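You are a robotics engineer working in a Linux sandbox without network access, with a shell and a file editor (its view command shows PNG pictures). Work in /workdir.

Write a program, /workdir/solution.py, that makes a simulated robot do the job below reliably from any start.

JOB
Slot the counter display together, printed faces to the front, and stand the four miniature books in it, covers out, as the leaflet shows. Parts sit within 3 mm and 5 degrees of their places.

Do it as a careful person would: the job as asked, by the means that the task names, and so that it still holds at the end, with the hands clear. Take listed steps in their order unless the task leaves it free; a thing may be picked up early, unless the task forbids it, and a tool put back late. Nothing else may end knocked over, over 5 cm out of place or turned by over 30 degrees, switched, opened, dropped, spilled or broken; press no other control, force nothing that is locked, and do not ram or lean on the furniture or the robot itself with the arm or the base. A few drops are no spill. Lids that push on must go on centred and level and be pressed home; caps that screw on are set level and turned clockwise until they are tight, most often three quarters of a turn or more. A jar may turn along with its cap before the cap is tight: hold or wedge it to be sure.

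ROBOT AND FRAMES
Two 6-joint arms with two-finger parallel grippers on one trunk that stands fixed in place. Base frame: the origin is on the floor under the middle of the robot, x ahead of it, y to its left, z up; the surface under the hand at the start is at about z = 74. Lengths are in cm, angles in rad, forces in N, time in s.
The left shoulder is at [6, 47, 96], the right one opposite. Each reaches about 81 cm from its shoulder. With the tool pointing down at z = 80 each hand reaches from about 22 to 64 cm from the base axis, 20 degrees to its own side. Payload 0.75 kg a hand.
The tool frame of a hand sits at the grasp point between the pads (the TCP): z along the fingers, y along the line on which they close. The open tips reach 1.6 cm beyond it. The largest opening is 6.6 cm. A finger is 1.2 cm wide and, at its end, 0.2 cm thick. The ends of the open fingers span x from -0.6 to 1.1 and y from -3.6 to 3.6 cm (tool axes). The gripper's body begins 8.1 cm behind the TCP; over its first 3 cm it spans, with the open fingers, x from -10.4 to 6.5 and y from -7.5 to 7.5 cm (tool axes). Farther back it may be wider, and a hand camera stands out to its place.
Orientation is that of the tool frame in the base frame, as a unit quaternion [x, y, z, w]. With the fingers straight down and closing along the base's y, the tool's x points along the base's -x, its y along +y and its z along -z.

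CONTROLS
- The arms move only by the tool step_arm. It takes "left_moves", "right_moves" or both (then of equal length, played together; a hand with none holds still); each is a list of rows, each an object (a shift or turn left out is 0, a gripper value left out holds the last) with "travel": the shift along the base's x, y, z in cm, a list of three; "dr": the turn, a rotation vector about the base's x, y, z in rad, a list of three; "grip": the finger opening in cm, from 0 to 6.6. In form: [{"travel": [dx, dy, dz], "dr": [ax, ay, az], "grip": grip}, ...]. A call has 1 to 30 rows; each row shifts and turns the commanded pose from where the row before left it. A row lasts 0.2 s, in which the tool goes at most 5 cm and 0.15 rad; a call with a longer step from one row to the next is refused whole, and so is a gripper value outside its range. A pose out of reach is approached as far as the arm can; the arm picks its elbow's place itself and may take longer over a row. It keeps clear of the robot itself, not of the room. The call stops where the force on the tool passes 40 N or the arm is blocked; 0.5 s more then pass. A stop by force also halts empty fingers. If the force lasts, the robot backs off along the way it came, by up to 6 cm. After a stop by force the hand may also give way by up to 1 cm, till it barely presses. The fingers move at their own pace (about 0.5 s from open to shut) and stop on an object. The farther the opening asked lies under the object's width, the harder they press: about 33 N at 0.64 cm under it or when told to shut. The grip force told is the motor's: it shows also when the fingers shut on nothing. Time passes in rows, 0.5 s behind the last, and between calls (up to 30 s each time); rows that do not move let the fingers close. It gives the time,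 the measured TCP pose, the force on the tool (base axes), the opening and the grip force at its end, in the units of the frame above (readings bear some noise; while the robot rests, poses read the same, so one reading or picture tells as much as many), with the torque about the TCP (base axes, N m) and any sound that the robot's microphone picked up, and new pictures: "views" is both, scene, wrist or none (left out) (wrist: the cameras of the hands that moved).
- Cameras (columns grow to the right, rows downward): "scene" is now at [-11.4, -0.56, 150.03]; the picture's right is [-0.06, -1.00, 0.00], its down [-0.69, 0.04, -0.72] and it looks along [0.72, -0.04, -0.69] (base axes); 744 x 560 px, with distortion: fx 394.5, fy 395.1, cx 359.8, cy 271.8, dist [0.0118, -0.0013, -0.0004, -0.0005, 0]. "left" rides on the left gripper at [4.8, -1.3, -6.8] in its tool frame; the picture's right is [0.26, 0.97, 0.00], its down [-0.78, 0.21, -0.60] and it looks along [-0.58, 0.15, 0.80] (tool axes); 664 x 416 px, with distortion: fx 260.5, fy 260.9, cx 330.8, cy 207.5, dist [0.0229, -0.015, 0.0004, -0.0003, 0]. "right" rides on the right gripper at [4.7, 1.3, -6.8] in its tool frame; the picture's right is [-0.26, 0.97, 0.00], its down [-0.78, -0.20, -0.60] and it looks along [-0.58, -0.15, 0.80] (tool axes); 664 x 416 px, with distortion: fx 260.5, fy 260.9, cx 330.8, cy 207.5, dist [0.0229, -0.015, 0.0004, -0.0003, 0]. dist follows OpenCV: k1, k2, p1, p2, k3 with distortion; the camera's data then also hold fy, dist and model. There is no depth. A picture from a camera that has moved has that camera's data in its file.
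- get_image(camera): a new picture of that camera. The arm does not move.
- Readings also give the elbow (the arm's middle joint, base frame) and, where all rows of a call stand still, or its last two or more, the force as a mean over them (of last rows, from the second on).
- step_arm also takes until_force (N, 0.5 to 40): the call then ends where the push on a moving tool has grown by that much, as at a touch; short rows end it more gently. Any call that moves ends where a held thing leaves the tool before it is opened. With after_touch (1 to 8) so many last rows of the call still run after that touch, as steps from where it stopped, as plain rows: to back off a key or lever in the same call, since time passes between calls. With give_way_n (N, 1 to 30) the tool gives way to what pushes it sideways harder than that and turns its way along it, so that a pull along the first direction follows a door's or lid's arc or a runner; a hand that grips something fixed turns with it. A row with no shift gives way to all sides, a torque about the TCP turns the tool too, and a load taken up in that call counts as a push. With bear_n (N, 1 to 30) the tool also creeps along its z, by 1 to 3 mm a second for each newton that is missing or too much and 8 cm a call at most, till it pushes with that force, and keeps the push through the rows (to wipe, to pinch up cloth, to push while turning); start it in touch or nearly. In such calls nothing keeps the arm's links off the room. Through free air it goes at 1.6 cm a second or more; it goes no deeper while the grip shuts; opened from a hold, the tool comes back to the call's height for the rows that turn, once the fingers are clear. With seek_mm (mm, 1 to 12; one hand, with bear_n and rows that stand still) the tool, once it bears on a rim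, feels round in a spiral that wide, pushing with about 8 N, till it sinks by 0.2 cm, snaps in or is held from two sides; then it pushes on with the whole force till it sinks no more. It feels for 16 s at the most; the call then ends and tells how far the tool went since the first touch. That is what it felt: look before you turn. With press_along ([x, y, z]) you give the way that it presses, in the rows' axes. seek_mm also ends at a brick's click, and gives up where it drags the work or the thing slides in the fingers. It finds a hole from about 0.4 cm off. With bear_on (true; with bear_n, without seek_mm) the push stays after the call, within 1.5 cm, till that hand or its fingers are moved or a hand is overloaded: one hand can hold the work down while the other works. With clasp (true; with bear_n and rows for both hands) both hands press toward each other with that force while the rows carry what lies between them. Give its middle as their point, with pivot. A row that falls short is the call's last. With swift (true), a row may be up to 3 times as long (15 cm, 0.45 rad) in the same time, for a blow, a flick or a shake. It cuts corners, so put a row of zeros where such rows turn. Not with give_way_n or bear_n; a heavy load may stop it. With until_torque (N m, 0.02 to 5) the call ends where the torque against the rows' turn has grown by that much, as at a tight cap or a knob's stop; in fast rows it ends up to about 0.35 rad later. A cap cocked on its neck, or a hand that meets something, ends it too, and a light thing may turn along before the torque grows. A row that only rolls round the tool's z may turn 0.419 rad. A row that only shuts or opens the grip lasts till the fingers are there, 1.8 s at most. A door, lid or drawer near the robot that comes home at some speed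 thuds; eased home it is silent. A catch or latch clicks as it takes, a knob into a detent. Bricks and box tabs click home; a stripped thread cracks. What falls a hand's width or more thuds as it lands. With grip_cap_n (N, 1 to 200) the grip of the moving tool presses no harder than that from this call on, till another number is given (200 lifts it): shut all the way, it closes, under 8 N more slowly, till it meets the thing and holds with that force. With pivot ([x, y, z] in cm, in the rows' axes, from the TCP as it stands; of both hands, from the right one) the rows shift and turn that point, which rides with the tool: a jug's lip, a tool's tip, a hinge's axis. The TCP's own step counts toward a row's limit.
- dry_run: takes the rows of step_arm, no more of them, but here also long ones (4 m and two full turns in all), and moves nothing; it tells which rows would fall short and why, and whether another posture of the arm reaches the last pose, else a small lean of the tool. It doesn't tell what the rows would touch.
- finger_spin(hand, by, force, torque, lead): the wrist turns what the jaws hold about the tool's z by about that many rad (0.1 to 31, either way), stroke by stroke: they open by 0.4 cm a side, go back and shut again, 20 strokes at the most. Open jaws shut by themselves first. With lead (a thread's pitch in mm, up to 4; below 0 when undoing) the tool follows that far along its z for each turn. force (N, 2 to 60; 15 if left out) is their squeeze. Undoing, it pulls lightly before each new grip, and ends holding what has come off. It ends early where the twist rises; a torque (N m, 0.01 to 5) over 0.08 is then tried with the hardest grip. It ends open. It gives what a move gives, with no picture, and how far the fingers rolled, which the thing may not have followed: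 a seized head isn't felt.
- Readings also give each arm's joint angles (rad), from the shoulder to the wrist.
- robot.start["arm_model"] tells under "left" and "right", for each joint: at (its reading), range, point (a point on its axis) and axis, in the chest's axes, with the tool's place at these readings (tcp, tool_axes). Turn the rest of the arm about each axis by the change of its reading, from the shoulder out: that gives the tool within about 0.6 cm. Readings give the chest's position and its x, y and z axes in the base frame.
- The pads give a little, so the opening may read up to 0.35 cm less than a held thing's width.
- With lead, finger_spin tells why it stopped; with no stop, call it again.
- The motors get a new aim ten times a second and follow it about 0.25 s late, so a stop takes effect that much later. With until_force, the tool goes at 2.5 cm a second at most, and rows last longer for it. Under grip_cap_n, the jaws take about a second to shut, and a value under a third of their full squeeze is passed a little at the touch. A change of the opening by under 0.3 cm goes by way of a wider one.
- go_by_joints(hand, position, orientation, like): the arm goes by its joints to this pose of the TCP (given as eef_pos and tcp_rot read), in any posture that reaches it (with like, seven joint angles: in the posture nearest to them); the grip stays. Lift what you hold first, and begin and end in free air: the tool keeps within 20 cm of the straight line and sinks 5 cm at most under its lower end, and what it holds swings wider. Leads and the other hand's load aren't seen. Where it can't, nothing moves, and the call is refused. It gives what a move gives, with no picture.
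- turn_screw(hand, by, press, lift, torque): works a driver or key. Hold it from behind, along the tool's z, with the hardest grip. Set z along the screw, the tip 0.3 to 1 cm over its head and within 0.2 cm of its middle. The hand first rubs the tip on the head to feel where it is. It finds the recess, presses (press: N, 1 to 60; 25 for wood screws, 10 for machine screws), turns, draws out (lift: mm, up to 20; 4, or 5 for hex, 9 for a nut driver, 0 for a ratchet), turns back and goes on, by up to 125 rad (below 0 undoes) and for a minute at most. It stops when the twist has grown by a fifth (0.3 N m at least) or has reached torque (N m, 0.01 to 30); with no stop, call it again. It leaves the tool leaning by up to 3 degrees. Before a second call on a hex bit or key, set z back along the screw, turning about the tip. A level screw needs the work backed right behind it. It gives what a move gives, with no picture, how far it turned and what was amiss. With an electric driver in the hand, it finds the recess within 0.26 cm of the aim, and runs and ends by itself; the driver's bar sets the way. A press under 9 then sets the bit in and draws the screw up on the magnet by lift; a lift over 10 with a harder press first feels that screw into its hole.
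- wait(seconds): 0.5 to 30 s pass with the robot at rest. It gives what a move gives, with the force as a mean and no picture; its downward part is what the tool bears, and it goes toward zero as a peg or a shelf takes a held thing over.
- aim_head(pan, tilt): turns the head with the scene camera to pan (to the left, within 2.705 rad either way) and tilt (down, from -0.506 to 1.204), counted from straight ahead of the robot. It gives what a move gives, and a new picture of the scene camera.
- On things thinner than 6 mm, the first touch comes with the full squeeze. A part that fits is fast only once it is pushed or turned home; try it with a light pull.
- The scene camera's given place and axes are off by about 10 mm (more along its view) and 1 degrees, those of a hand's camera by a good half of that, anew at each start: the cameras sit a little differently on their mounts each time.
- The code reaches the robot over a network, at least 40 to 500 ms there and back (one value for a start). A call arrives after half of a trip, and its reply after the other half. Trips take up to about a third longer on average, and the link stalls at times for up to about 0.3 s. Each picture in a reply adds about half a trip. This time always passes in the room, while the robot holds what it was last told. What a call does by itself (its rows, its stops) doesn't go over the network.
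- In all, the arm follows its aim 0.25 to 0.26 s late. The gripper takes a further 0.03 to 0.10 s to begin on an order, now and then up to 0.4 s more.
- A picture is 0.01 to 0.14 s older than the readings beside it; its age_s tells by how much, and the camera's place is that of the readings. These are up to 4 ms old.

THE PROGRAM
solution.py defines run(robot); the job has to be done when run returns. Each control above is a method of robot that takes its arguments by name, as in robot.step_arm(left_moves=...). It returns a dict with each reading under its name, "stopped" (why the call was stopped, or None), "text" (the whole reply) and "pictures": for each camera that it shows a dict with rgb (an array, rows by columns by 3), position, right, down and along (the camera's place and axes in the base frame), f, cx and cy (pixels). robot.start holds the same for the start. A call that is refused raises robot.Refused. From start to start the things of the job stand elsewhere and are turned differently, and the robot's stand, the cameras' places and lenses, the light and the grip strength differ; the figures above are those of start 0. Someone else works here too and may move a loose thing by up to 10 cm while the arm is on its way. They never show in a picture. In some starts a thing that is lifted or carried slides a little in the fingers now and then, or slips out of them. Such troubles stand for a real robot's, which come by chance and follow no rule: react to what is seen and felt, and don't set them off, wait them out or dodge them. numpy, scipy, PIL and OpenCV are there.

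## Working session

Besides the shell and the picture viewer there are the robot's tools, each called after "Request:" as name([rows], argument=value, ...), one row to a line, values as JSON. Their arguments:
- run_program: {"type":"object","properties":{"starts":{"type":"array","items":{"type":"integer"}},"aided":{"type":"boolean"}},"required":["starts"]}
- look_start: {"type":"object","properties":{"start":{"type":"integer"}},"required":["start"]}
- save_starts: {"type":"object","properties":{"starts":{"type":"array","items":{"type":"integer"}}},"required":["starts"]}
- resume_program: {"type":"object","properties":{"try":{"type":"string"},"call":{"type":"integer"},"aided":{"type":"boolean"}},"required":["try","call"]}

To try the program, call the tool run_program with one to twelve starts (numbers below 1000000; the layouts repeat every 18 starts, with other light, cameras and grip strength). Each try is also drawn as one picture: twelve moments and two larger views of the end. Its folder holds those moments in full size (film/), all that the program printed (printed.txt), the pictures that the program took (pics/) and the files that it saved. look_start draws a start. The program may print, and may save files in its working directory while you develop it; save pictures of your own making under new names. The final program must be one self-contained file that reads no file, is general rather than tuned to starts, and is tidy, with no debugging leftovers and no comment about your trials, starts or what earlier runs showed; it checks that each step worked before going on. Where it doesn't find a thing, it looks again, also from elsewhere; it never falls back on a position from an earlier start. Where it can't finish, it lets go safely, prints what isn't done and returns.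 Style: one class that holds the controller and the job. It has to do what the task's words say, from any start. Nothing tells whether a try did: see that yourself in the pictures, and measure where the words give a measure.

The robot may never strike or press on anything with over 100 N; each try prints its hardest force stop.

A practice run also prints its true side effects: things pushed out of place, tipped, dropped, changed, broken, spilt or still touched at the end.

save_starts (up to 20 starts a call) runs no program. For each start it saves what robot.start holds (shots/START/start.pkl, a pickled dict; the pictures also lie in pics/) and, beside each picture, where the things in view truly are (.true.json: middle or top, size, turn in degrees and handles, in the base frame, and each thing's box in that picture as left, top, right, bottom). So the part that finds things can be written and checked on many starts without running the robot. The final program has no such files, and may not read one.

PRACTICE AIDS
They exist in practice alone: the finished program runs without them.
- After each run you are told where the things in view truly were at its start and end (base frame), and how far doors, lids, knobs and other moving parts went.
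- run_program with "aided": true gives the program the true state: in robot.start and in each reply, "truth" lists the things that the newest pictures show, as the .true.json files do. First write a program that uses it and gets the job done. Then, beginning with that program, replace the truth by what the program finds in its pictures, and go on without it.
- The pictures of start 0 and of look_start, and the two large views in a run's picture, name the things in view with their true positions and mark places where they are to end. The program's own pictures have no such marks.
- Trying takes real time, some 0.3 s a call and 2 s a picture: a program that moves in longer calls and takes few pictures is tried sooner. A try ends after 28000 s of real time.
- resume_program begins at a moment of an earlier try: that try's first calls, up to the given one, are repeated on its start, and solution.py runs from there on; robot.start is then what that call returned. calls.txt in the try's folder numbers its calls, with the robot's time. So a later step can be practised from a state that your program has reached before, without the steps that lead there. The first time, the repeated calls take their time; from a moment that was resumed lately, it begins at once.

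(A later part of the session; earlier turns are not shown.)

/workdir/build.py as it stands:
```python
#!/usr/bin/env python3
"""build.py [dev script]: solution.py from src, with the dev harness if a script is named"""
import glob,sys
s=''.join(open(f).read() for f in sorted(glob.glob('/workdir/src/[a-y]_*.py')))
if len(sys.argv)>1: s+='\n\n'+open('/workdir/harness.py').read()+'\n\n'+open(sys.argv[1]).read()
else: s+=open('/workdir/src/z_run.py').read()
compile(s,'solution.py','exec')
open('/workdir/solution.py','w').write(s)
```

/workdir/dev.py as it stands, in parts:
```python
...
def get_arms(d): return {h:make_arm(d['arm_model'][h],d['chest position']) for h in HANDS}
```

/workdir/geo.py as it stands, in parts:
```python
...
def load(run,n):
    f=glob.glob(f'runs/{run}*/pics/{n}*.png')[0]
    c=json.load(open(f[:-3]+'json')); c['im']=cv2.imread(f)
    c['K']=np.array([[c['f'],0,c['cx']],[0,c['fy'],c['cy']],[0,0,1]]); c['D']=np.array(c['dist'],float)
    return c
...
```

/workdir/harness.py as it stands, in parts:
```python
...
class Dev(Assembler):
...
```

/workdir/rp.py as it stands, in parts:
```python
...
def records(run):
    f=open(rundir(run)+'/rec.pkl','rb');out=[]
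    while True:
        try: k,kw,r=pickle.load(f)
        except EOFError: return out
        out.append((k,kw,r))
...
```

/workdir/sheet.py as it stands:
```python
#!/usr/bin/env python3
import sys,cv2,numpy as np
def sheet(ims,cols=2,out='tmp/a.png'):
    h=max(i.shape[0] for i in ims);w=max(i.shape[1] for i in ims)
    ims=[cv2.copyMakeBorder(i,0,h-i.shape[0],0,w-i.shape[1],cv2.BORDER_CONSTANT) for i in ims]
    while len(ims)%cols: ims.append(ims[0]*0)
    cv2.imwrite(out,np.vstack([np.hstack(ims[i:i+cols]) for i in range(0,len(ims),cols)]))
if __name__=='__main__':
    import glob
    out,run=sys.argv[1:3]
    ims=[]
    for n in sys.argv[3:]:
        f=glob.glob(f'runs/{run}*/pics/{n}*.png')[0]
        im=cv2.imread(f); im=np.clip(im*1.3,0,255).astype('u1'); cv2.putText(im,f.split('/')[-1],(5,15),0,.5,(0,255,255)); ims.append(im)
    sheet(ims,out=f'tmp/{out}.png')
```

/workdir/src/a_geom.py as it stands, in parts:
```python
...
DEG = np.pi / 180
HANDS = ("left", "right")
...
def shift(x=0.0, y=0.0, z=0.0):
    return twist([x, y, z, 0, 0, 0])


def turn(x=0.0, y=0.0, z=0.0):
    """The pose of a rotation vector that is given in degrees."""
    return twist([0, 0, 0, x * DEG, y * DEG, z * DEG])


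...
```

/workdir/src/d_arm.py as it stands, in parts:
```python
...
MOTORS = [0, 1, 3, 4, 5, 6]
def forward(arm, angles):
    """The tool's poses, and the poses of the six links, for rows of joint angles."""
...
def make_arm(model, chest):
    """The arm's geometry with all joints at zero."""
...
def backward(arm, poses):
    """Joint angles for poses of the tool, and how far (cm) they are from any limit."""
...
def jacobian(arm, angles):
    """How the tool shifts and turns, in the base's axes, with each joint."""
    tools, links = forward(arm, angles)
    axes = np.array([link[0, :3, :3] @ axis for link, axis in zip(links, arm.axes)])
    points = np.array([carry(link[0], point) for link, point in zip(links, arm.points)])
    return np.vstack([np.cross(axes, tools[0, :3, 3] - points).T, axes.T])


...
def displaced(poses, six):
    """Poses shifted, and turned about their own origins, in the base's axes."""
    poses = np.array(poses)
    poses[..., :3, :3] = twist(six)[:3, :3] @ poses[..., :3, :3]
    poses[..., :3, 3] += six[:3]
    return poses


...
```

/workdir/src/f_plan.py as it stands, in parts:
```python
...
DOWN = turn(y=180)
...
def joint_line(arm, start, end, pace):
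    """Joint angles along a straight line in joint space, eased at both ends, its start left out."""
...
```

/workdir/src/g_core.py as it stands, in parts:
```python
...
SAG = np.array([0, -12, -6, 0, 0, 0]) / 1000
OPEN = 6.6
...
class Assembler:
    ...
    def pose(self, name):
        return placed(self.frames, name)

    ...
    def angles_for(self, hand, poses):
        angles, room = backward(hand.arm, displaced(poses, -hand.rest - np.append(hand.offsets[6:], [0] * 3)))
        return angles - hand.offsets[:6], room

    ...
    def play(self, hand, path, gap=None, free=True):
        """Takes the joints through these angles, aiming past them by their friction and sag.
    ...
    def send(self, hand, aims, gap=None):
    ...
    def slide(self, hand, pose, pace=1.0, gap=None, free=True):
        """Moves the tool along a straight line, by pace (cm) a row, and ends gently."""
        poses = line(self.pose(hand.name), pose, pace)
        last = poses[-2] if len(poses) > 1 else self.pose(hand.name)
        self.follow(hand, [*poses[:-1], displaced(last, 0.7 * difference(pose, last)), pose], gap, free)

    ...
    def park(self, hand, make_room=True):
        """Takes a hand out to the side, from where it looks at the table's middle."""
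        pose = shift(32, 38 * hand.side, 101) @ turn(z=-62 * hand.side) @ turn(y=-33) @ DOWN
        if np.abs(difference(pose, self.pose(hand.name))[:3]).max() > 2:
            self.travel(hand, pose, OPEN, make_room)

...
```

```bash
cd /workdir && cat > an1.py <<'E'
exec(open('/workdir/rp.py').read().split("if __name__")[0])
np.set_printoptions(precision=1,suppress=True,linewidth=200,formatter={'float':lambda x:'%5.1f'%x})
def moves(run,h):
    R=records(run);d=R[0][2];arm=make_arm(d['arm_model'][h],d['chest position'])
    q=np.array(d[h+'_joint angles'])[MOTORS];T=forward(arm,q+SAG)[0][0];aim=q+SAG
    for i,(k,kw,r) in enumerate(R):
        if k=='step_arm' and h+'_moves' in kw:
            for row in kw[h+'_moves']: T=displaced(T,np.r_[row.get('travel',[0,0,0]),row.get('dr',[0,0,0])])
            a=backward(arm,T)[0][0];p=np.array(r[h+'_joint angles'])[MOTORS]
            yield i,len(kw[h+'_moves']),a-aim,p-q,a-p,p,r
            aim,q=a,p
if __name__=='__main__':
  for i,n,da,dq,lag,q,r in moves(sys.argv[1],sys.argv[2]):
    if int(sys.argv[3])<=i<=int(sys.argv[4]): print(i,'%2d'%n,'daim',np.clip(da*1e3,-99,99),'dq',np.clip(dq*1e3,-99,99),'lag',lag*1e3)
E
python3 an1.py 011_start0 left 62 120
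```

```text
66  3 daim [ -3.4  13.1  24.8   0.3 -36.1   9.6] dq [  2.0  19.0  21.0   2.0 -33.0   5.0] lag [ -2.8  -6.0 -10.2   2.4   1.3  -1.2]
67  2 daim [ -1.5 -19.9  -0.5  -5.8  -1.3  -5.5] dq [  0.0   3.0  -1.0   0.0   2.0   0.0] lag [ -4.3 -28.9  -9.7  -3.5  -2.0  -6.7]
68  3 daim [ -0.7  -8.9   0.9  -1.7  -3.3  -1.4] dq [ -2.0  -1.0 -14.0   0.0   5.0 -11.0] lag [ -3.0 -36.8   5.2  -5.2 -10.3   2.9]
69  2 daim [  5.6  -7.9  14.9  -1.7  -8.3  10.8] dq [  2.0   0.0   8.0  -2.0  -7.0  13.0] lag [  0.6 -44.7  12.2  -4.9 -11.5   0.8]
70  2 daim [ -3.4  -7.9   6.9   1.0  -1.3  -7.7] dq [  0.0  -7.0  12.0   0.0  -7.0  -6.0] lag [ -2.8 -45.6   7.1  -3.9  -5.8  -0.9]
71  2 daim [ -1.6  -0.9 -16.5   1.0   8.5   7.3] dq [  0.0  -2.0  -3.0  -2.0   4.0   4.0] lag [ -4.4 -44.5  -6.4  -0.8  -1.3   2.4]
74  7 daim [  3.4  25.0  41.1  -1.9 -43.0   1.8] dq [ -2.0  -2.0  38.0   0.0 -46.0   0.0] lag [  1.0 -17.6  -3.4  -2.8   1.7   4.2]
77  7 daim [-26.2   2.5  25.9  51.3 -35.8 -40.0] dq [-18.0   0.0  20.0  46.0 -24.0 -33.0] lag [ -7.3 -15.1   2.5   2.5 -10.2  -2.8]
80  1 daim [  6.4 -21.5  -2.0  -5.1   6.0   2.9] dq [ -1.0   0.0   3.0   2.0  -2.0  -2.0] lag [  0.1 -36.6  -2.4  -4.5  -2.1   2.1]
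81  1 daim [  0.0   0.0   0.0   0.0   0.0   0.0] dq [  0.0   0.0   0.0   0.0   0.0   0.0] lag [  0.1 -36.6  -2.4  -4.5  -2.1   2.1]
82  7 daim [  0.1 -99.0  64.7   0.3  62.4  -1.0] dq [  0.0 -99.0  68.0   0.0  51.0   0.0] lag [  0.2 -37.4  -5.7  -4.2   9.3   1.1]
86 14 daim [-99.0 -99.0  99.0 -99.0 -99.0  99.0] dq [-99.0 -99.0  99.0 -99.0 -99.0  99.0] lag [ -1.9  -5.6   1.9 -10.5  -3.6   9.0]
87  2 daim [  6.5  22.5 -16.9  -5.3   7.3   5.8] dq [  2.0  25.0   0.0  -7.0  -1.0  13.0] lag [  2.6  -8.1 -14.9  -8.8   4.7   1.8]
90  3 daim [-15.6  29.6 -22.1   7.1 -18.7 -15.3] dq [ -9.0  28.0 -22.0   0.0  -9.0  -7.0] lag [ -4.0  -6.5 -15.0  -1.6  -5.1  -6.5]
93  8 daim [-22.1  99.0 -46.7 -12.6 -64.5  -1.1] dq [-21.0  99.0 -44.0 -14.0 -72.0  -2.0] lag [ -5.1  -5.6 -17.7  -0.2   2.4  -5.6]
94  1 daim [  0.0   0.0   0.0   0.0   0.0   0.0] dq [  0.0   2.0  -5.0   3.0   2.0  -5.0] lag [ -5.1  -7.6 -12.7  -3.2   0.4  -0.6]
95  6 daim [ 10.1 -51.0 -33.3  30.8  62.0 -42.6] dq [  5.0 -21.0 -32.0  26.0  58.0 -35.0] lag [  0.0 -37.5 -14.0   1.6   4.4  -8.2]
97 30 daim [ 99.0  99.0 -99.0 -99.0  99.0 -99.0] dq [ 99.0  92.0 -99.0 -99.0  99.0 -99.0] lag [ -1.1  -8.2 -13.5  -2.1   1.1  -0.9]
98  8 daim [-18.6  99.0 -99.0  99.0 -99.0  -5.0] dq [-15.0  99.0 -99.0  99.0 -99.0  -5.0] lag [ -4.7 -10.7 -11.6  -0.1  -2.4  -0.9]
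102  4 daim [ 12.9 -22.0  71.6 -24.6 -57.0  34.4] dq [  7.0   2.0  53.0 -19.0 -55.0  33.0] lag [  1.1 -34.7   6.9  -5.6  -4.3   0.5]
103  2 daim [ -5.2  -9.1   6.3  -0.5  -0.6  -6.9] dq [  0.0   0.0   3.0   0.0   0.0   0.0] lag [ -4.0 -43.8  10.2  -6.2  -4.9  -6.4]
104  2 daim [ -2.4  -9.1   3.3  -0.5  -0.6  -1.8] dq [ -2.0  -9.0  16.0  -6.0  -9.0  -5.0] lag [ -4.4 -43.9  -2.5  -0.7   3.5  -3.2]
105  2 daim [  3.8  -0.0 -20.4   7.7   9.8   7.6] dq [  0.0   0.0 -16.0  11.0  12.0   3.0] lag [ -0.6 -44.0  -6.9  -4.0   1.3   1.4]
106  2 daim [  3.6  -0.1  15.6  -7.8  -7.4   0.2] dq [  2.0   0.0  11.0 -11.0 -10.0   7.0] lag [  1.0 -44.1  -2.3  -0.8   3.9  -5.4]
107  2 daim [ -5.2  -0.1 -17.9   7.7   8.8  -9.4] dq [  0.0  -2.0 -11.0   9.0  12.0 -16.0] lag [ -4.2 -42.2  -9.1  -2.0   0.7   1.2]
108  2 daim [ -2.4  17.9  15.6  -6.8  -8.4  10.6] dq [ -2.0   0.0  13.0  -9.0 -12.0  13.0] lag [ -4.6 -24.2  -6.5   0.2   4.3  -1.2]
109  2 daim [  3.8   1.9 -18.9   7.7   8.8  -7.9] dq [  0.0   0.0 -14.0   7.0  12.0  -2.0] lag [ -0.8 -22.3 -11.4   0.9   1.1  -7.1]
112  2 daim [ -2.5   3.7  -1.5   7.2  -2.2 -11.5] dq [  0.0   0.0  -2.0   7.0   1.0 -12.0] lag [ -3.2 -18.6 -10.9   1.1  -2.2  -6.6]
113  2 daim [ -2.3   3.7  13.2  -2.0  -1.6   2.1] dq [ -2.0   0.0   5.0   0.0  -8.0   0.0] lag [ -3.6 -14.8  -2.7  -0.9   4.2  -4.5]
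114  2 daim [  6.5   3.7 -15.6  -2.0   8.8   2.1] dq [  2.0   0.0  -9.0   0.0  14.0   0.0] lag [  0.9 -11.1  -9.3  -2.9  -1.0  -2.5]
115  2 daim [ -2.5   3.7  16.9  -1.3  -9.4   2.1] dq [  0.0   2.0  16.0  -1.0 -18.0   5.0] lag [ -1.5  -9.3  -8.4  -3.2   7.6  -5.4]
116  2 daim [ -2.5   1.7 -19.1   1.5  10.8  -5.9] dq [  0.0   9.0 -17.0  -2.0  18.0  -4.0] lag [ -4.0 -16.6 -10.5   0.3   0.5  -7.3]
117  2 daim [ -0.8 -20.6  17.4   3.5  -9.4  -0.5] dq [  0.0   0.0   8.0   3.0  -6.0   0.0] lag [ -4.8 -37.2  -1.1   0.8  -2.9  -7.8]
118  3 daim [ -0.6  -7.3  -9.5  -2.0  -1.6  -0.5] dq [  0.0  -2.0   4.0  -1.0 -10.0   0.0] lag [ -5.4 -42.5 -14.6  -0.2   5.5  -8.3]
119  2 daim [ -0.6  -5.3  -5.2   1.5   9.8  -0.5] dq [ -2.0  -2.0  -7.0   0.0  12.0  -5.0] lag [ -3.9 -45.7 -12.7   1.4   3.3  -3.8]
```

```bash
cd /workdir && cat > d3.py <<'E'
def run(robot):
    a=Dev(robot); rng=np.random.default_rng(1); out=[]
    for h in a.hands.values():
        here=a.pose(h.name); a.slide(h,shift(-2,3*h.side,max(0,104-here[2,3]))@here,2,OPEN); a.park(h)
    B=np.array([5,20,14,5,7,6])/1000; S=np.array([0,-24,-4,0,0,0])/1000
    for h in a.hands.values():
        q0=a.angles_for(h,shift(36,-2*h.side,97)@turn(z=-50*h.side)@turn(y=-20)@DOWN)[0][0]
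        a.play(h,joint_line(h.arm,h.angles,q0,3))
        profiles={'1':[1],'2':[.5,1],'4':[.25,.5,.75,1],'12':np.arange(1,13)/12,'ease':[.35,.65,.85,.96,1],'jump+slow':[.6,.66,.72,.78,.84,.9,.95,1]}
        for name,p in profiles.items():
            for i in range(7):
                sg=np.array([1,1,1,1,-1,1]); q=q0+S+rng.uniform(-.004,.004,6)
                far=q-sg*(B+.025); end=q+sg*B
                a.send(h,[h.aim,(h.aim+far)/2,far,far]+[far+(end-far)*u for u in p]); out.append((h.name,name,q,h.aim-h.angles))
        for i in range(7):
            q=q0+S+rng.uniform(-.004,.004,6)
            a.send(h,[h.aim]+[q+(-1)**k*B*u for k,u in enumerate(np.linspace(2.2,.5,16))]+[q]); out.append((h.name,'dither',q,h.aim-h.angles))
        for x,y,z,t in((30,40,101,0),(40,30,101,0),(50,30,101,0),(58,30,100,20),(34,10,101,0),(30,20,112,40),(36,-8,101,35),(24,30,101,0),(45,45,100,45)):
            q=a.angles_for(h,shift(x,y*h.side,z)@turn(z=np.arctan2(y-47,x-6)/DEG*h.side)@turn(y=-t)@DOWN)[0][0]
            a.play(h,joint_line(h.arm,h.angles,q,3))
            for sg in(1,-1):
                far=q-sg*.06
                a.send(h,[h.aim,(h.aim+far)/2,far,far]+[far+(q+S+sg*B-far)*u for u in(.25,.5,.75,.92,1)]); out.append((h.name,sg,h.angles,h.aim-h.angles))
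        a.park(h)
    pickle.dump(out,open('out.pkl','wb'))
E
./build.py d3.py
```

```text
(no output)
```

Request:
run_program(starts=[0,6])

```text
start 0: the program ran to its end; ended at 479 s after 160 calls; force stops 0; side effects: none; picture: runs/012_start0/film.png
truly, at the start (base frame, cm): display plinth middle [55.6, 0.5, 75.0], turned 172.0 degrees; side panel middle [54.1, 24.6, 82.5], turned -95.0 degrees; side panel middle [53.4, 17.7, 82.5], turned -95.0 degrees; front lip middle [35.5, -30.0, 76.6], turned -87.0 degrees; middle panel middle [55.2, -28.8, 79.2], turned -87.0 degrees; back panel middle [61.0, -28.5, 83.3], turned -87.0 degrees; card step middle [35.7, -1.2, 77.0], turned -29.0 degrees; header sign middle [49.0, -29.2, 78.8], turned -87.0 degrees; red miniature book middle [42.9, 17.8, 78.9], turned 175.0 degrees; green miniature book middle [38.9, 27.4, 78.9], turned -19.0 degrees; yellow miniature book middle [43.8, 27.2, 78.9], turned 175.0 degrees; blue miniature book middle [36.4, 18.5, 78.9], turned 175.0 degrees; side panel holder middle [47.8, 22.1, 75.1], turned -95.0 degrees; cross panel holder middle [48.5, -29.3, 75.0], turned -87.0 degrees; counter display leaflet middle [77.5, -3.0, 87.3], turned -90.0 degrees
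truly, at the end (base frame, cm): display plinth middle [55.6, 0.5, 75.0], turned 172.0 degrees; side panel middle [54.1, 24.6, 82.5], turned -95.0 degrees; side panel middle [53.4, 17.7, 82.5], turned -95.0 degrees; front lip middle [35.5, -30.0, 76.6], turned -87.0 degrees; middle panel middle [55.2, -28.8, 79.2], turned -87.0 degrees; back panel middle [61.0, -28.5, 83.3], turned -87.0 degrees; card step middle [35.7, -1.2, 77.0], turned -29.0 degrees; header sign middle [49.0, -29.2, 78.8], turned -87.0 degrees; red miniature book middle [42.9, 17.8, 78.9], turned 175.0 degrees; green miniature book middle [38.9, 27.4, 78.9], turned -19.0 degrees; yellow miniature book middle [43.8, 27.2, 78.9], turned 175.0 degrees; blue miniature book middle [36.4, 18.5, 78.9], turned 175.0 degrees; cross panel holder middle [48.5, -29.3, 75.0], turned -87.0 degrees; side panel holder middle [47.8, 22.1, 75.1], turned -95.0 degrees

start 6: the program ran to its end; ended at 442 s after 160 calls; force stops 0; side effects: none; picture: runs/012_start6/film.png
truly, at the start (base frame, cm): display plinth middle [53.1, -3.4, 75.0], turned -61.0 degrees; side panel middle [51.6, 26.9, 82.5], turned -95.0 degrees; side panel middle [50.9, 19.9, 82.5], turned -95.0 degrees; front lip middle [35.3, -32.1, 76.6], turned -89.0 degrees; middle panel middle [55.1, -31.7, 79.2], turned -89.0 degrees; back panel middle [60.9, -31.6, 83.3], turned -89.0 degrees; card step middle [30.3, -41.4, 77.0], turned 89.0 degrees; header sign middle [48.8, -31.8, 78.8], turned -89.0 degrees; red miniature book middle [40.4, 20.1, 78.9], turned 175.0 degrees; green miniature book middle [34.8, 30.1, 78.9], turned 175.0 degrees; yellow miniature book middle [41.3, 29.4, 78.9], turned 175.0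 degrees; blue miniature book middle [35.1, 18.7, 78.9], turned -180.0 degrees; cross panel holder middle [48.3, -31.8, 75.0], turned -89.0 degrees; side panel holder middle [45.3, 24.3, 75.1], turned -95.0 degrees
truly, at the end (base frame, cm): display plinth middle [53.1, -3.4, 75.0], turned -61.0 degrees; side panel middle [51.6, 26.9, 82.5], turned -95.0 degrees; side panel middle [50.9, 19.9, 82.5], turned -95.0 degrees; front lip middle [35.3, -32.1, 76.6], turned -89.0 degrees; middle panel middle [55.1, -31.7, 79.2], turned -89.0 degrees; back panel middle [60.9, -31.6, 83.3], turned -89.0 degrees; card step middle [30.3, -41.4, 77.0], turned 89.0 degrees; header sign middle [48.8, -31.8, 78.8], turned -89.0 degrees; red miniature book middle [40.4, 20.1, 78.9], turned 175.0 degrees; green miniature book middle [34.8, 30.1, 78.9], turned 175.0 degrees; yellow miniature book middle [41.3, 29.4, 78.9], turned 175.0 degrees; blue miniature book middle [35.1, 18.7, 78.9], turned -180.0 degrees; cross panel holder middle [48.3, -31.8, 75.0], turned -89.0 degrees; side panel holder middle [45.3, 24.3, 75.1], turned -95.0 degrees
```

```bash
cd /workdir && cat > an2.py <<'E'
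import pickle,numpy as np
np.set_printoptions(suppress=True,linewidth=200,formatter={'float':lambda x:'%5.1f'%x})
from collections import defaultdict
P=defaultdict(list)
for s in(0,6):
    out=pickle.load(open(f'runs/012_start{s}/out.pkl','rb'))
    for h in('left','right'):
        for n in dict.fromkeys(o[1] for o in out if isinstance(o[1],str)):
            L=np.array([o[3] for o in out if o[0]==h and o[1]==n])*1e3; P[n].append((L.mean(0),L[1:].std(0,ddof=1)))
        if h=='left' or s==6:
          print(s,h)
          R=[o for o in out if o[0]==h and not isinstance(o[1],str)]
          for p,m in list(zip(R[::2],R[1::2]))[::1 if s==0 else 3]: print('  q',p[2][[1,2,4]],'mid',(p[3]+m[3])*500,'half',(p[3]-m[3])*500)
for n,v in P.items(): v=np.array(v); print('%-10s'%n,'mean',v[0,0],v[3,0],'sd',np.sqrt((v[:,1]**2).mean(0)))
E
python3 an2.py
```

```text
0 left
  q [ -0.3   2.1   1.4] mid [  4.5  -8.6  -6.9  -0.5   1.4   2.8] half [  5.0   6.0   8.0   2.5   4.5   5.0]
  q [  0.1   1.7   1.4] mid [  4.4 -15.1  -8.8  -2.5   3.2   7.4] half [ -2.0  14.5   2.0   5.5   4.5   0.5]
  q [  0.4   1.2   1.6] mid [  5.0 -22.3  -2.4  -3.0  -2.5   3.4] half [  1.5  15.5   7.0   5.0   3.0   1.5]
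  q [  0.4   1.2   1.2] mid [  2.3 -21.6  -9.1  -0.4   1.5   3.4] half [  2.5  10.5  12.5   2.5   2.5   1.5]
  q [  0.4   1.2   1.5] mid [  3.3 -17.6 -11.3  -1.5   4.3   4.4] half [  1.5  14.0   5.5   3.5   3.5   2.5]
  q [ -0.4   1.9   0.9] mid [  3.5  -7.4 -10.1  -4.8  -1.3   6.9] half [  2.5   8.0   8.5   3.0   1.5   5.0]
  q [  0.6   1.1   0.9] mid [  3.3 -18.5 -13.9  -5.9   4.9   6.9] half [ -0.0  20.0  -6.0   4.0   6.0   0.0]
  q [ -0.4   2.1   1.4] mid [  5.7  -5.0 -12.4  -2.5   2.7   5.9] half [  4.0   6.0   9.5   2.5   2.5   6.0]
  q [ -0.3   2.3   0.4] mid [  4.5 -13.0 -10.2 -16.9   3.6  17.3] half [  2.5   8.0   9.5   1.5  -2.0  -1.0]
6 left
  q [ -0.3   2.1   1.4] mid [  6.7 -11.3  -6.8  -5.1   2.8   4.6] half [  0.5   3.0  10.5   5.0   3.5   2.0]
  q [  0.4   1.2   1.2] mid [  2.0 -21.2  -6.8  -5.0   1.1   3.8] half [  2.5  15.5   6.5   3.0   5.5   1.0]
  q [  0.6   1.0   0.9] mid [  3.5 -21.8 -10.8  -5.9   2.3   5.3] half [  2.5  17.0   5.5   2.0   2.5   2.5]
6 right
  q [ -0.3   2.1   1.4] mid [  5.3  -8.1 -10.6  -1.0   6.7   4.9] half [  0.5   5.5   9.5   1.0   4.5   2.5]
  q [  0.4   1.2   1.2] mid [  0.1 -24.8  -7.7  -0.1   2.9   0.4] half [  3.0  16.0   7.5   5.0   3.5  -0.0]
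  q [  0.6   1.0   0.9] mid [  2.1 -22.8 -11.7  -1.1   3.1  -0.6] half [  1.5  18.0   2.5   6.0   8.5  -1.0]
1          mean [  0.3  -2.7  -1.6   1.8  -4.5   5.5] [  1.6  -8.3  -0.2   0.4  -0.6   5.6] sd [  2.4   4.4   8.4   2.8   5.9   3.5]
2          mean [  1.7  -3.5  -2.0   0.4  -2.7   6.8] [  0.8  -7.0  -1.8   2.7  -2.4   3.3] sd [  1.5   3.8   6.6   2.4   4.3   2.8]
4          mean [  3.0  -2.8  -5.5  -0.2  -0.3   4.7] [  3.1  -7.1  -1.3   2.5   0.8   2.6] sd [  1.3   2.9   5.1   2.1   4.7   2.0]
12         mean [  3.5  -3.9  -5.3   1.4   1.9   4.6] [  2.1  -8.8  -2.5   6.5   2.9  -1.6] sd [  1.5   2.5   5.3   1.6   4.5   2.1]
ease       mean [  5.5  -1.8 -10.4  -0.0   5.6   7.1] [  4.0  -6.1  -9.7   1.5   6.6   2.5] sd [  1.5   2.4   3.9   2.2   3.3   1.9]
jump+slow  mean [  5.0  -2.1 -14.2   1.6   9.0   6.3] [  4.4  -7.1  -7.9   3.4   7.7   0.4] sd [  1.4   2.1   3.0   3.1   2.2   2.3]
dither     mean [  2.6 -17.9 -15.4  -4.2   7.7   5.1] [  2.8 -23.1  -6.6  -1.4   3.6   0.9] sd [  1.7   3.5   4.8   1.6   4.0   2.6]
```

```bash
cd /workdir && cat > an3.py <<'E'
from dev import *
from collections import defaultdict
P=defaultdict(list)
for s in(0,6):
    out=pickle.load(open(f'runs/012_start{s}/out.pkl','rb'));arms=get_arms(pickle.load(open(f'shots/{s}/start.pkl','rb')))
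    for h in HANDS:
        for n in dict.fromkeys(o[1] for o in out if isinstance(o[1],str)):
            R=[o for o in out if o[0]==h and o[1]==n][1:]
            q=R[0][2];T=forward(arms[h],q)[0][0];J=jacobian(arms[h],q)
            L=np.array([o[3] for o in R]);E=(L-L.mean(0))@J.T*np.sqrt(6/5)
            rad=np.append(T[:2,3]-arms[h].points[1,:2],0);rad/=np.linalg.norm(rad);A=np.c_[rad,np.cross([0,0,1],rad),[0,0,1]]
            P[n].append(np.c_[E[:,:3]@A,(E[:,:3]+np.cross(E[:,3:],[0,0,-13]))@A,E[:,3:]@A/DEG])
for n,v in P.items(): print('%-10s'%n,np.sqrt((np.vstack(v)**2).mean(0)))
out=pickle.load(open(f'runs/012_start0/out.pkl','rb'))
for n in('12','jump+slow'):
  print(np.array([o[3] for o in out if o[0]=='left' and o[1]==n]).T.__mul__(1e3).round()[[1,2,4]])
E
python3 an3.py
```

```text
1          [0.09 0.12 0.1  0.09 0.12 0.1  0.13 0.14 0.15]
2          [0.09 0.06 0.12 0.1  0.07 0.12 0.11 0.08 0.12]
4          [0.04 0.07 0.1  0.05 0.07 0.1  0.1  0.16 0.08]
12         [0.05 0.08 0.1  0.05 0.08 0.1  0.08 0.11 0.1 ]
ease       [0.05 0.08 0.09 0.07 0.09 0.09 0.1  0.15 0.1 ]
jump+slow  [0.04 0.05 0.09 0.05 0.07 0.09 0.16 0.11 0.11]
dither     [0.07 0.09 0.23 0.11 0.09 0.23 0.07 0.25 0.13]
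[[ -4.  -2.  -4.  -6.  -4.  -5.  -2.]
 [ -3.  -4.  -2.  -1. -10.  -7. -11.]
 [ -1.  -0.  -2.   0.   6.   5.   6.]]
[[ -1.  -4.   1.  -4.  -2.  -0.  -5.]
 [-17. -16. -16. -14. -14. -14.  -9.]
 [  7.   8.  10.   9.  11.  10.   8.]]
```

```bash
cd /workdir && python3 rp.py 011_start0 18z
```

```text
(no output)
```

View /workdir/tmp/a.png

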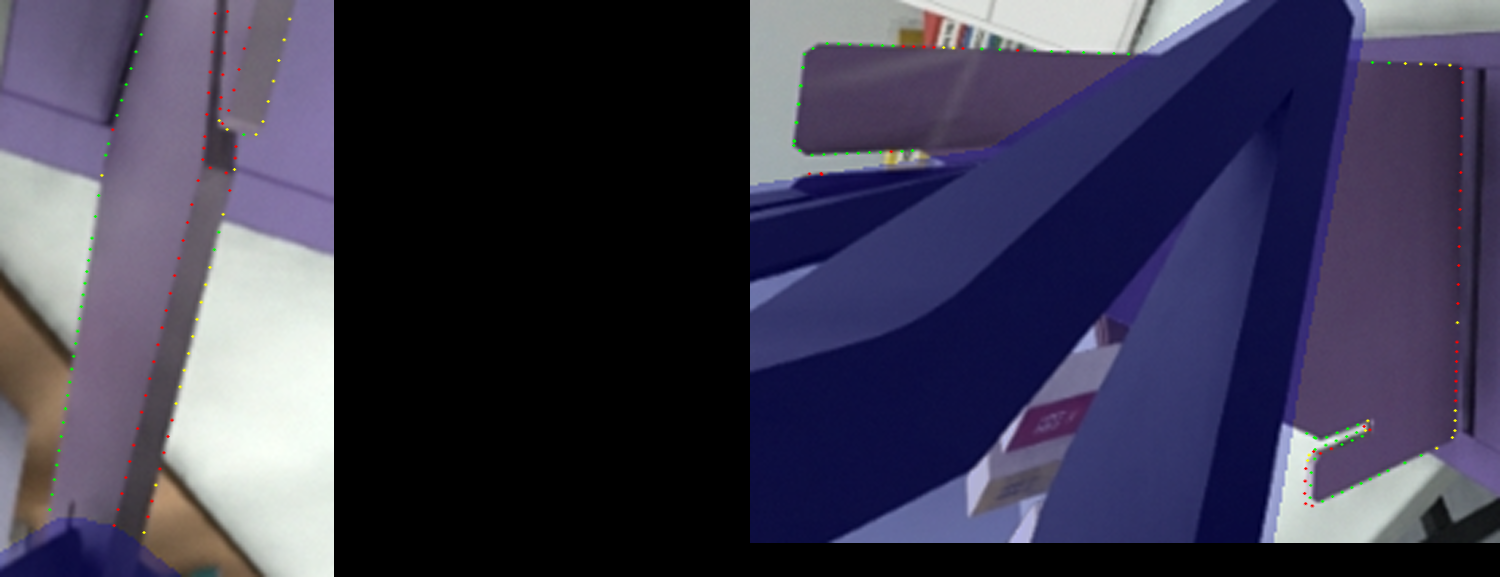

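```bash
cd /workdir; ls; wc -l src/*; cat build.py; cat src/a_geom.py
```

```text
an1.py
an2.py
an3.py
build.py
d1.py
d2.py
d3.py
dev.py
e1.py
e2.py
e3.py
e4.py
e5.py
explib.py
fingcal.py
geo.py
harness.py
kin.py
lg
m1.py
m2.py
m3.py
mk.sh
mock.py
pics
rp.py
runs
sheet.py
shots
solution.py
src
start0
t1.py
t10.py
t11.py
t12.py
t13.py
t14.py
t15.py
t16.py
t2.py
t3.py
t4.py
t5.py
t6.py
t7.py
t8.py
t9.py
tmp
  255 src/a_geom.py
  190 src/b_vision.py
  144 src/c_fit.py
  116 src/d_arm.py
   96 src/e_search.py
  117 src/f_plan.py
  373 src/g_core.py
   54 src/h_stock.py
  159 src/i_take.py
   53 src/j_fit.py
 1557 total
#!/usr/bin/env python3
"""build.py [dev script]: solution.py from src, with the dev harness if a script is named"""
import glob,sys
s=''.join(open(f).read() for f in sorted(glob.glob('/workdir/src/[a-y]_*.py')))
if len(sys.argv)>1: s+='\n\n'+open('/workdir/harness.py').read()+'\n\n'+open(sys.argv[1]).read()
else: s+=open('/workdir/src/z_run.py').read()
compile(s,'solution.py','exec')
open('/workdir/solution.py','w').write(s)
"""Slots the counter display together and stands the four books in it.

Lengths are in cm.  A pose is a 4 x 4 matrix.  A part's own axes have x to the
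right, y to the back and z up, with the origin under the middle of its foot.
"""
from itertools import product
from types import SimpleNamespace as Record

import cv2
import numpy as np
from scipy.sparse.csgraph import dijkstra
from scipy.spatial.transform import Rotation

TABLE_Z = 74.0
BOARD = 0.8
SPACING = 0.15
DEG = np.pi / 180
HANDS = ("left", "right")
BOOKS = ("red", "green", "yellow", "blue")


# ---------------------------------------------------------------- poses

def shift(x=0.0, y=0.0, z=0.0):
    return twist([x, y, z, 0, 0, 0])


def turn(x=0.0, y=0.0, z=0.0):
    """The pose of a rotation vector that is given in degrees."""
    return twist([0, 0, 0, x * DEG, y * DEG, z * DEG])


def twist(six):
    pose = np.eye(4)
    pose[:3, :3] = cv2.Rodrigues(np.array(six[3:], float))[0]
    pose[:3, 3] = six[:3]
    return pose


def rotvec(matrix):
    return Rotation.from_matrix(matrix[:3, :3]).as_rotvec()


def untwist(pose):
    return np.concatenate([pose[:3, 3], rotvec(pose)])


def inverse(pose):
    back = np.eye(4)
    back[:3, :3] = pose[:3, :3].T
    back[:3, 3] = -pose[:3, 3] @ pose[:3, :3]
    return back


def carry(pose, points):
    return np.asarray(points, float) @ pose[:3, :3].T + pose[:3, 3]


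def yaw_of(pose):
    return np.arctan2(pose[1, 0], pose[0, 0]) / DEG


def wrap(degrees):
    return (degrees + 180) % 360 - 180


def spread(x, y, z, about_x, about_y, about_z):
    """Standard deviations of a pose, given in cm and degrees."""
    return np.array([x, y, z, about_x * DEG, about_y * DEG, about_z * DEG])


# ---------------------------------------------------------------- shapes

# Log brightness (facing up), redness and blueness, relative to the table.
PAINTS = {
    "table": (0.0, 0.0, 0.0), "room": (-0.6, 0.0, 0.0),
    "plinth": (-0.57, 0.16, 0.31), "bevel": (-0.75, 0.16, 0.31), "slot": (-1.3, 0.15, 0.3),
    "violet": (-0.12, 0.25, 0.22), "pink": (0.05, 0.37, 0.17), "teal": (-0.33, -0.54, 0.28),
    "gold": (-0.17, 0.22, -0.95), "wood": (-0.78, 0.25, -0.35), "rim": (0.05, 0.12, 0.08),
    "step": (0.2, 0.04, 0.1), "clip": (-0.05, 0.06, -0.04), "pages": (0.13, 0.07, -0.16),
    "dot": (0.1, 0.05, -0.05), "spot": (-0.25, 0.15, 0.3),
    "red": (-0.82, 0.92, -0.65), "green": (-0.5, -0.38, -0.15),
    "yellow": (-0.25, 0.18, -1.1), "blue": (-0.55, -0.29, 0.55),
}
SHADE = 0.55
LIGHT = 0.35


def tone(paint, up):
    """The colour to expect of a face whose normal has this upward part."""
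    return np.array(PAINTS[paint]) - [SHADE * (1 - max(up, -0.3)), 0, 0]


def prism(outline, front, back, paints):
    """An anticlockwise outline in x and z, drawn out from y = front to back.

    paints are those of the front and of the back, and a function that gives
    the paint of the wall between two points of the outline."""
    outline = [tuple(point) for point in outline]
    sides = list(zip(outline, outline[1:] + outline[:1]))
    faces, edges = [], []
    cuts = sorted({x for x, _ in outline})
    for a, b in zip(cuts, cuts[1:]):
        spans = [np.interp([a, b], *zip(*sorted(side))) for side in sides
                 if min(side)[0] <= a and max(side)[0] >= b]
        low, high = sorted(spans, key=sum)
        strip = [(a, low[0]), (b, low[1]), (b, high[1]), (a, high[0])]
        faces.append(([(x, front, z) for x, z in strip], paints[0]))
        faces.append(([(x, back, z) for x, z in strip[::-1]], paints[1]))
    for p, q in sides:
        wall = [(p[0], front, p[1]), (p[0], back, p[1]), (q[0], back, q[1]), (q[0], front, q[1])]
        faces.append((wall, paints[2](p, q)))
        edges += [(wall[0], wall[3]), (wall[1], wall[2]), (wall[0], wall[1])]
    return faces, edges


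def block(xs, ys, zs, paint, front=None, left=None):
    outline = [(xs[0], zs[0]), (xs[1], zs[0]), (xs[1], zs[1]), (xs[0], zs[1])]
    walls = lambda p, q: left if left and p[0] == q[0] == xs[0] else paint
    return prism(outline, *ys, (front or paint, front or paint, walls))


def card(outline, paint, back=None):
    return prism(outline, -0.15, 0.15, (paint, back or paint, lambda p, q: "rim"))


def solid(pieces, boxes=None, dots=(), dot_paints=None, marks=None):
    """Faces for casting rays, points along the edges for fitting, boxes to keep clear of.

    marks are spots, their normal and two paints: they show the first paint,
    and the spots that lie opposite show the second."""
    quads = np.array([quad for faces, _ in pieces for quad, _ in faces], float)
    normals = np.cross(quads[:, 2] - quads[:, 0], quads[:, 3] - quads[:, 1])
    areas = np.linalg.norm(normals, axis=1) / 2
    points, ways, order, line = [], [], [], []
    for number, (a, b) in enumerate(np.array([e for _, edges in pieces for e in edges], float)):
        length = np.linalg.norm(b - a)
        count = int(max(1, length // SPACING))
        points.append(a + np.outer((np.arange(count) + 0.5) / count, b - a))
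        ways.append(np.tile((b - a) / length, (count, 1)))
        order.append(np.arange(count) - count // 2)
        line.append(np.full(count, number))
    printed = sum(map(len, points))
    angles = np.arange(16) * np.pi / 8
    for x, z in dots:
        points.append(np.c_[x + 0.55 * np.cos(angles), np.full(16, -0.151), z + 0.55 * np.sin(angles)])
        ways.append(np.c_[-np.sin(angles), np.zeros(16), np.cos(angles)])
        order.append(np.arange(16))
        line.append(np.full(16, len(line)))
    points, order = np.vstack(points), np.concatenate(order)
    printed = np.arange(len(points)) >= printed
    low, high = quads.min((0, 1)), quads.max((0, 1))
    return Record(
        quads=quads, normals=normals / (2 * areas[:, None]), areas=areas,
        paints=np.array([PAINTS[paint] for faces, _ in pieces for _, paint in faces]),
        points=points, ways=np.vstack(ways), order=order, line=np.concatenate(line),
        printed=printed, dot_paints=dot_paints, marks=marks, low=low, high=high,
        boxes=np.array(boxes or [(low, high)], float), rim=points[(order % 8 == 0) & ~printed])


def cross_panel(height, slot, paint, rows, dot):
    outline = [(-9, 0)]
    for x in (-7.5, 7.5):
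        outline += [(x - 0.33, 0), (x - 0.18, 0.15), (x - 0.18, slot),
                    (x + 0.18, slot), (x + 0.18, 0.15), (x + 0.33, 0)]
    outline += [(9, 0), (9, height - 0.4), (8.6, height), (-8.6, height), (-9, height - 0.4)]
    dots = [(x, height - 1.6 - 3 * row) for x in np.linspace(-6.5, 6.5, 7) for row in range(rows)]
    return solid([card(outline, paint, "violet")], dots=dots, dot_paints=(dot, paint))


def make_shapes():
    groove = [(-10, 0), (10, 0), (10, 2)]
    for x in (7.5, -7.5):
        groove += [(x + 0.33, 2), (x + 0.18, 1.85), (x + 0.18, 0.6),
                   (x - 0.18, 0.6), (x - 0.18, 1.85), (x - 0.33, 2)]
    groove.append((-10, 2))
    walls = lambda p, q: ("plinth" if {p[1], q[1]} <= {0, 2} else "bevel" if 2 in (p[1], q[1]) else "slot")
    side = [(-5.8, 0), (5.8, 0), (6, 0.2), (6, 15.2), (5.8, 15.4), (4.15, 15.4), (3.98, 15.23),
            (3.98, 9.9), (3.62, 9.9), (3.62, 15.23), (3.45, 15.4), (-0.45, 9.35), (-0.62, 9.18),
            (-0.62, 5.95), (-0.98, 5.95), (-0.98, 9.18), (-1.15, 9.35), (-4.2, 5.0), (-4.37, 4.83),
            (-4.37, 3.2), (-4.73, 3.2), (-4.73, 4.83), (-4.9, 5.0), (-6, 5.0), (-6, 0.2)]
    sign = [(-7.5, 2), (7.5, 2), (7.5, 6.8), (7.15, 7.65), (6.3, 8), (-6.3, 8), (-7.15, 7.65), (-7.5, 6.8)]

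    def rails(x, y, long, gap, top, across=True):
        spans = [(-gap / 2 - 0.4, -gap / 2), (gap / 2, gap / 2 + 0.4)]
        if across:
            return [block((x - long, x + long), (y + a, y + b), (BOARD, top), "wood") for a, b in spans]
        return [block((x + a, x + b), (y - long, y + long), (BOARD, top), "wood") for a, b in spans]

    shapes = {
        "plinth": solid([prism(groove, -6.06, 6.06, ("plinth", "plinth", walls)),
                         block((-10, 10), (-7.3, -6.06), (0, 2), "plinth"),
                         block((-10, 10), (6.06, 7.3), (0, 2), "plinth"),
                         block((-6, 6), (-7.32, -7.3), (0.45, 1.55), "gold")],
                        marks=(corners(np.linspace(-5, 5, 11), [-7.33], [0.85, 1.15]), (0, -1, 0), "gold", "plinth")),
        "step": solid([block((-7.2, 7.2), (-2, 2), (0, 6), "step")]),
        "back": cross_panel(17, 8.5, "pink", 5, "spot"),
        "middle": cross_panel(8.8, 4.55, "teal", 3, "dot"),
        "lip": cross_panel(3.6, 1.8, "pink", 1, "dot"),
        "header": solid([card(sign, "gold", "violet"),
                         block((-3.5, 3.5), (-0.45, -0.18), (0, 2.8), "clip"),
                         block((-3.5, 3.5), (0.18, 0.45), (0, 2.8), "clip")]),
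        "side holder": solid([block((-10, 10), (-13.5, 13.5), (0, BOARD), "wood")]
                             + rails(-3.5, 6, 5, 0.38, 2.2, False) + rails(3.5, 6, 5, 0.38, 2.2, False),
                             [((-10, -13.5, 0), (10, 13.5, BOARD)), ((-4.2, 1, 0), (4.2, 11, 2.2))]),
        "cross holder": solid([block((-10, 10), (-15, 15), (0, BOARD), "wood")]
                              + rails(0, -13, 6, 0.38, 2) + rails(0, 0.5, 2.5, 1.0, 2)
                              + rails(0, 6.8, 6, 0.38, 2) + rails(0, 12.2, 6, 0.38, 2),
                              [((-10, -15, 0), (10, 15, BOARD)), ((-6, -13.7, 0), (6, -12.3, 2)), ((-6, -0.5, 0), (6, 13, 2))]),
    }
    stairs = [((x, -0.15, 0), (6, 0.15, z)) for x, z in
              ((-6, 5), (-4.2, 6.4), (-3.2, 7.9), (-2.2, 9.4), (-0.45, 10.9), (0.5, 12.4), (1.5, 13.9), (2.5, 15.4))]
    shapes["left side"] = shapes["right side"] = solid([card(side, "violet")], stairs)
    for book in BOOKS:
        spine = corners([-2.81], [-0.5, 0, 0.5], np.linspace(1, 7.2, 8))
        shapes[book] = solid([block((-2.8, 2.8), (-1.1, 1.1), (0, 8.2), "pages", book, book)],
                             marks=(spine, (-1, 0, 0), book, "pages"))
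    return shapes


def finger_points(gap, sign):
    """The corners of a finger's blade and of its root, in the tool's axes."""
    blade = [(0.78, 0, 1.73), (-0.2, 0, 1.73), (0.78, 0.22, 1.73), (-0.2, 0.22, 1.73),
             (1.64, 0.43, -2.5), (1.64, 2.03, -2.5), (-1.73, 0.43, -2.5), (-1.73, 2.03, -2.5)]
    root = [(x, y, z) for x, z in ((1.7, -2.5), (2.75, -3.5), (2.95, -4.6), (2.7, -6.2), (2.0, -8.1),
                                   (-1.73, -2.5), (-2.64, -5), (-2.64, -8.1))
            for y in (0.43 - 0.1 * (z + 2.5), 2.2 - 0.25 * max(z + 2.5, -3))]
    return [(np.array(part) + [0, gap / 2, 0]) * [1, sign, 1] for part in (blade, root)]


def finger_shape(gap):
    """The three edges of each finger that its own camera sees in outline."""
    lines = [((0.78, 0, 1.735), (-0.197, 0, 1.735), 0.25, 0.75, 5),
             ((-0.197, 0, 1.735), (-2.638, 0.68, -5), 0.06, 0.8, 20),
             ((0.781, 0.216, 1.735), (1.642, 2.035, -2.5), 0.06, 0.8, 20)]
    points, ways, inner = [], [], []
    for sign in (1, -1):
        for a, b, first, last, count in lines:
            along = np.linspace(first, last, count)[:, None]
            spots = (np.add(a, along * np.subtract(b, a)) + [0, gap / 2, 0]) * [1, sign, 1]
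            points.append(spots)
            ways.append(np.tile(np.subtract(b, a) * [1, sign, 1], (count, 1)))
            inner.append(np.c_[np.full(count, 0.2), np.full(count, sign * (gap / 2 + 0.4)), spots[:, 2] - 0.6])
    line = np.concatenate([np.full(len(spots), number) for number, spots in enumerate(points)])
    return np.vstack(points), np.vstack(ways), np.vstack(inner), line


def corners(xs, ys, zs):
    return np.array([(x, y, z) for x in xs for y in ys for z in zs], float)


HAND_BOXES = np.array([[(-2.4, -7.5, -11.2), (2.4, 7.5, -8.1)],
                       [(-3, -3.5, -22), (3, 3.5, -11)],
                       [(-10.6, -2.3, -15.5), (-3, 2.3, -9.8)],
                       [(2.4, -2.5, -9.0), (6.5, 2.5, -6.5)]])
```

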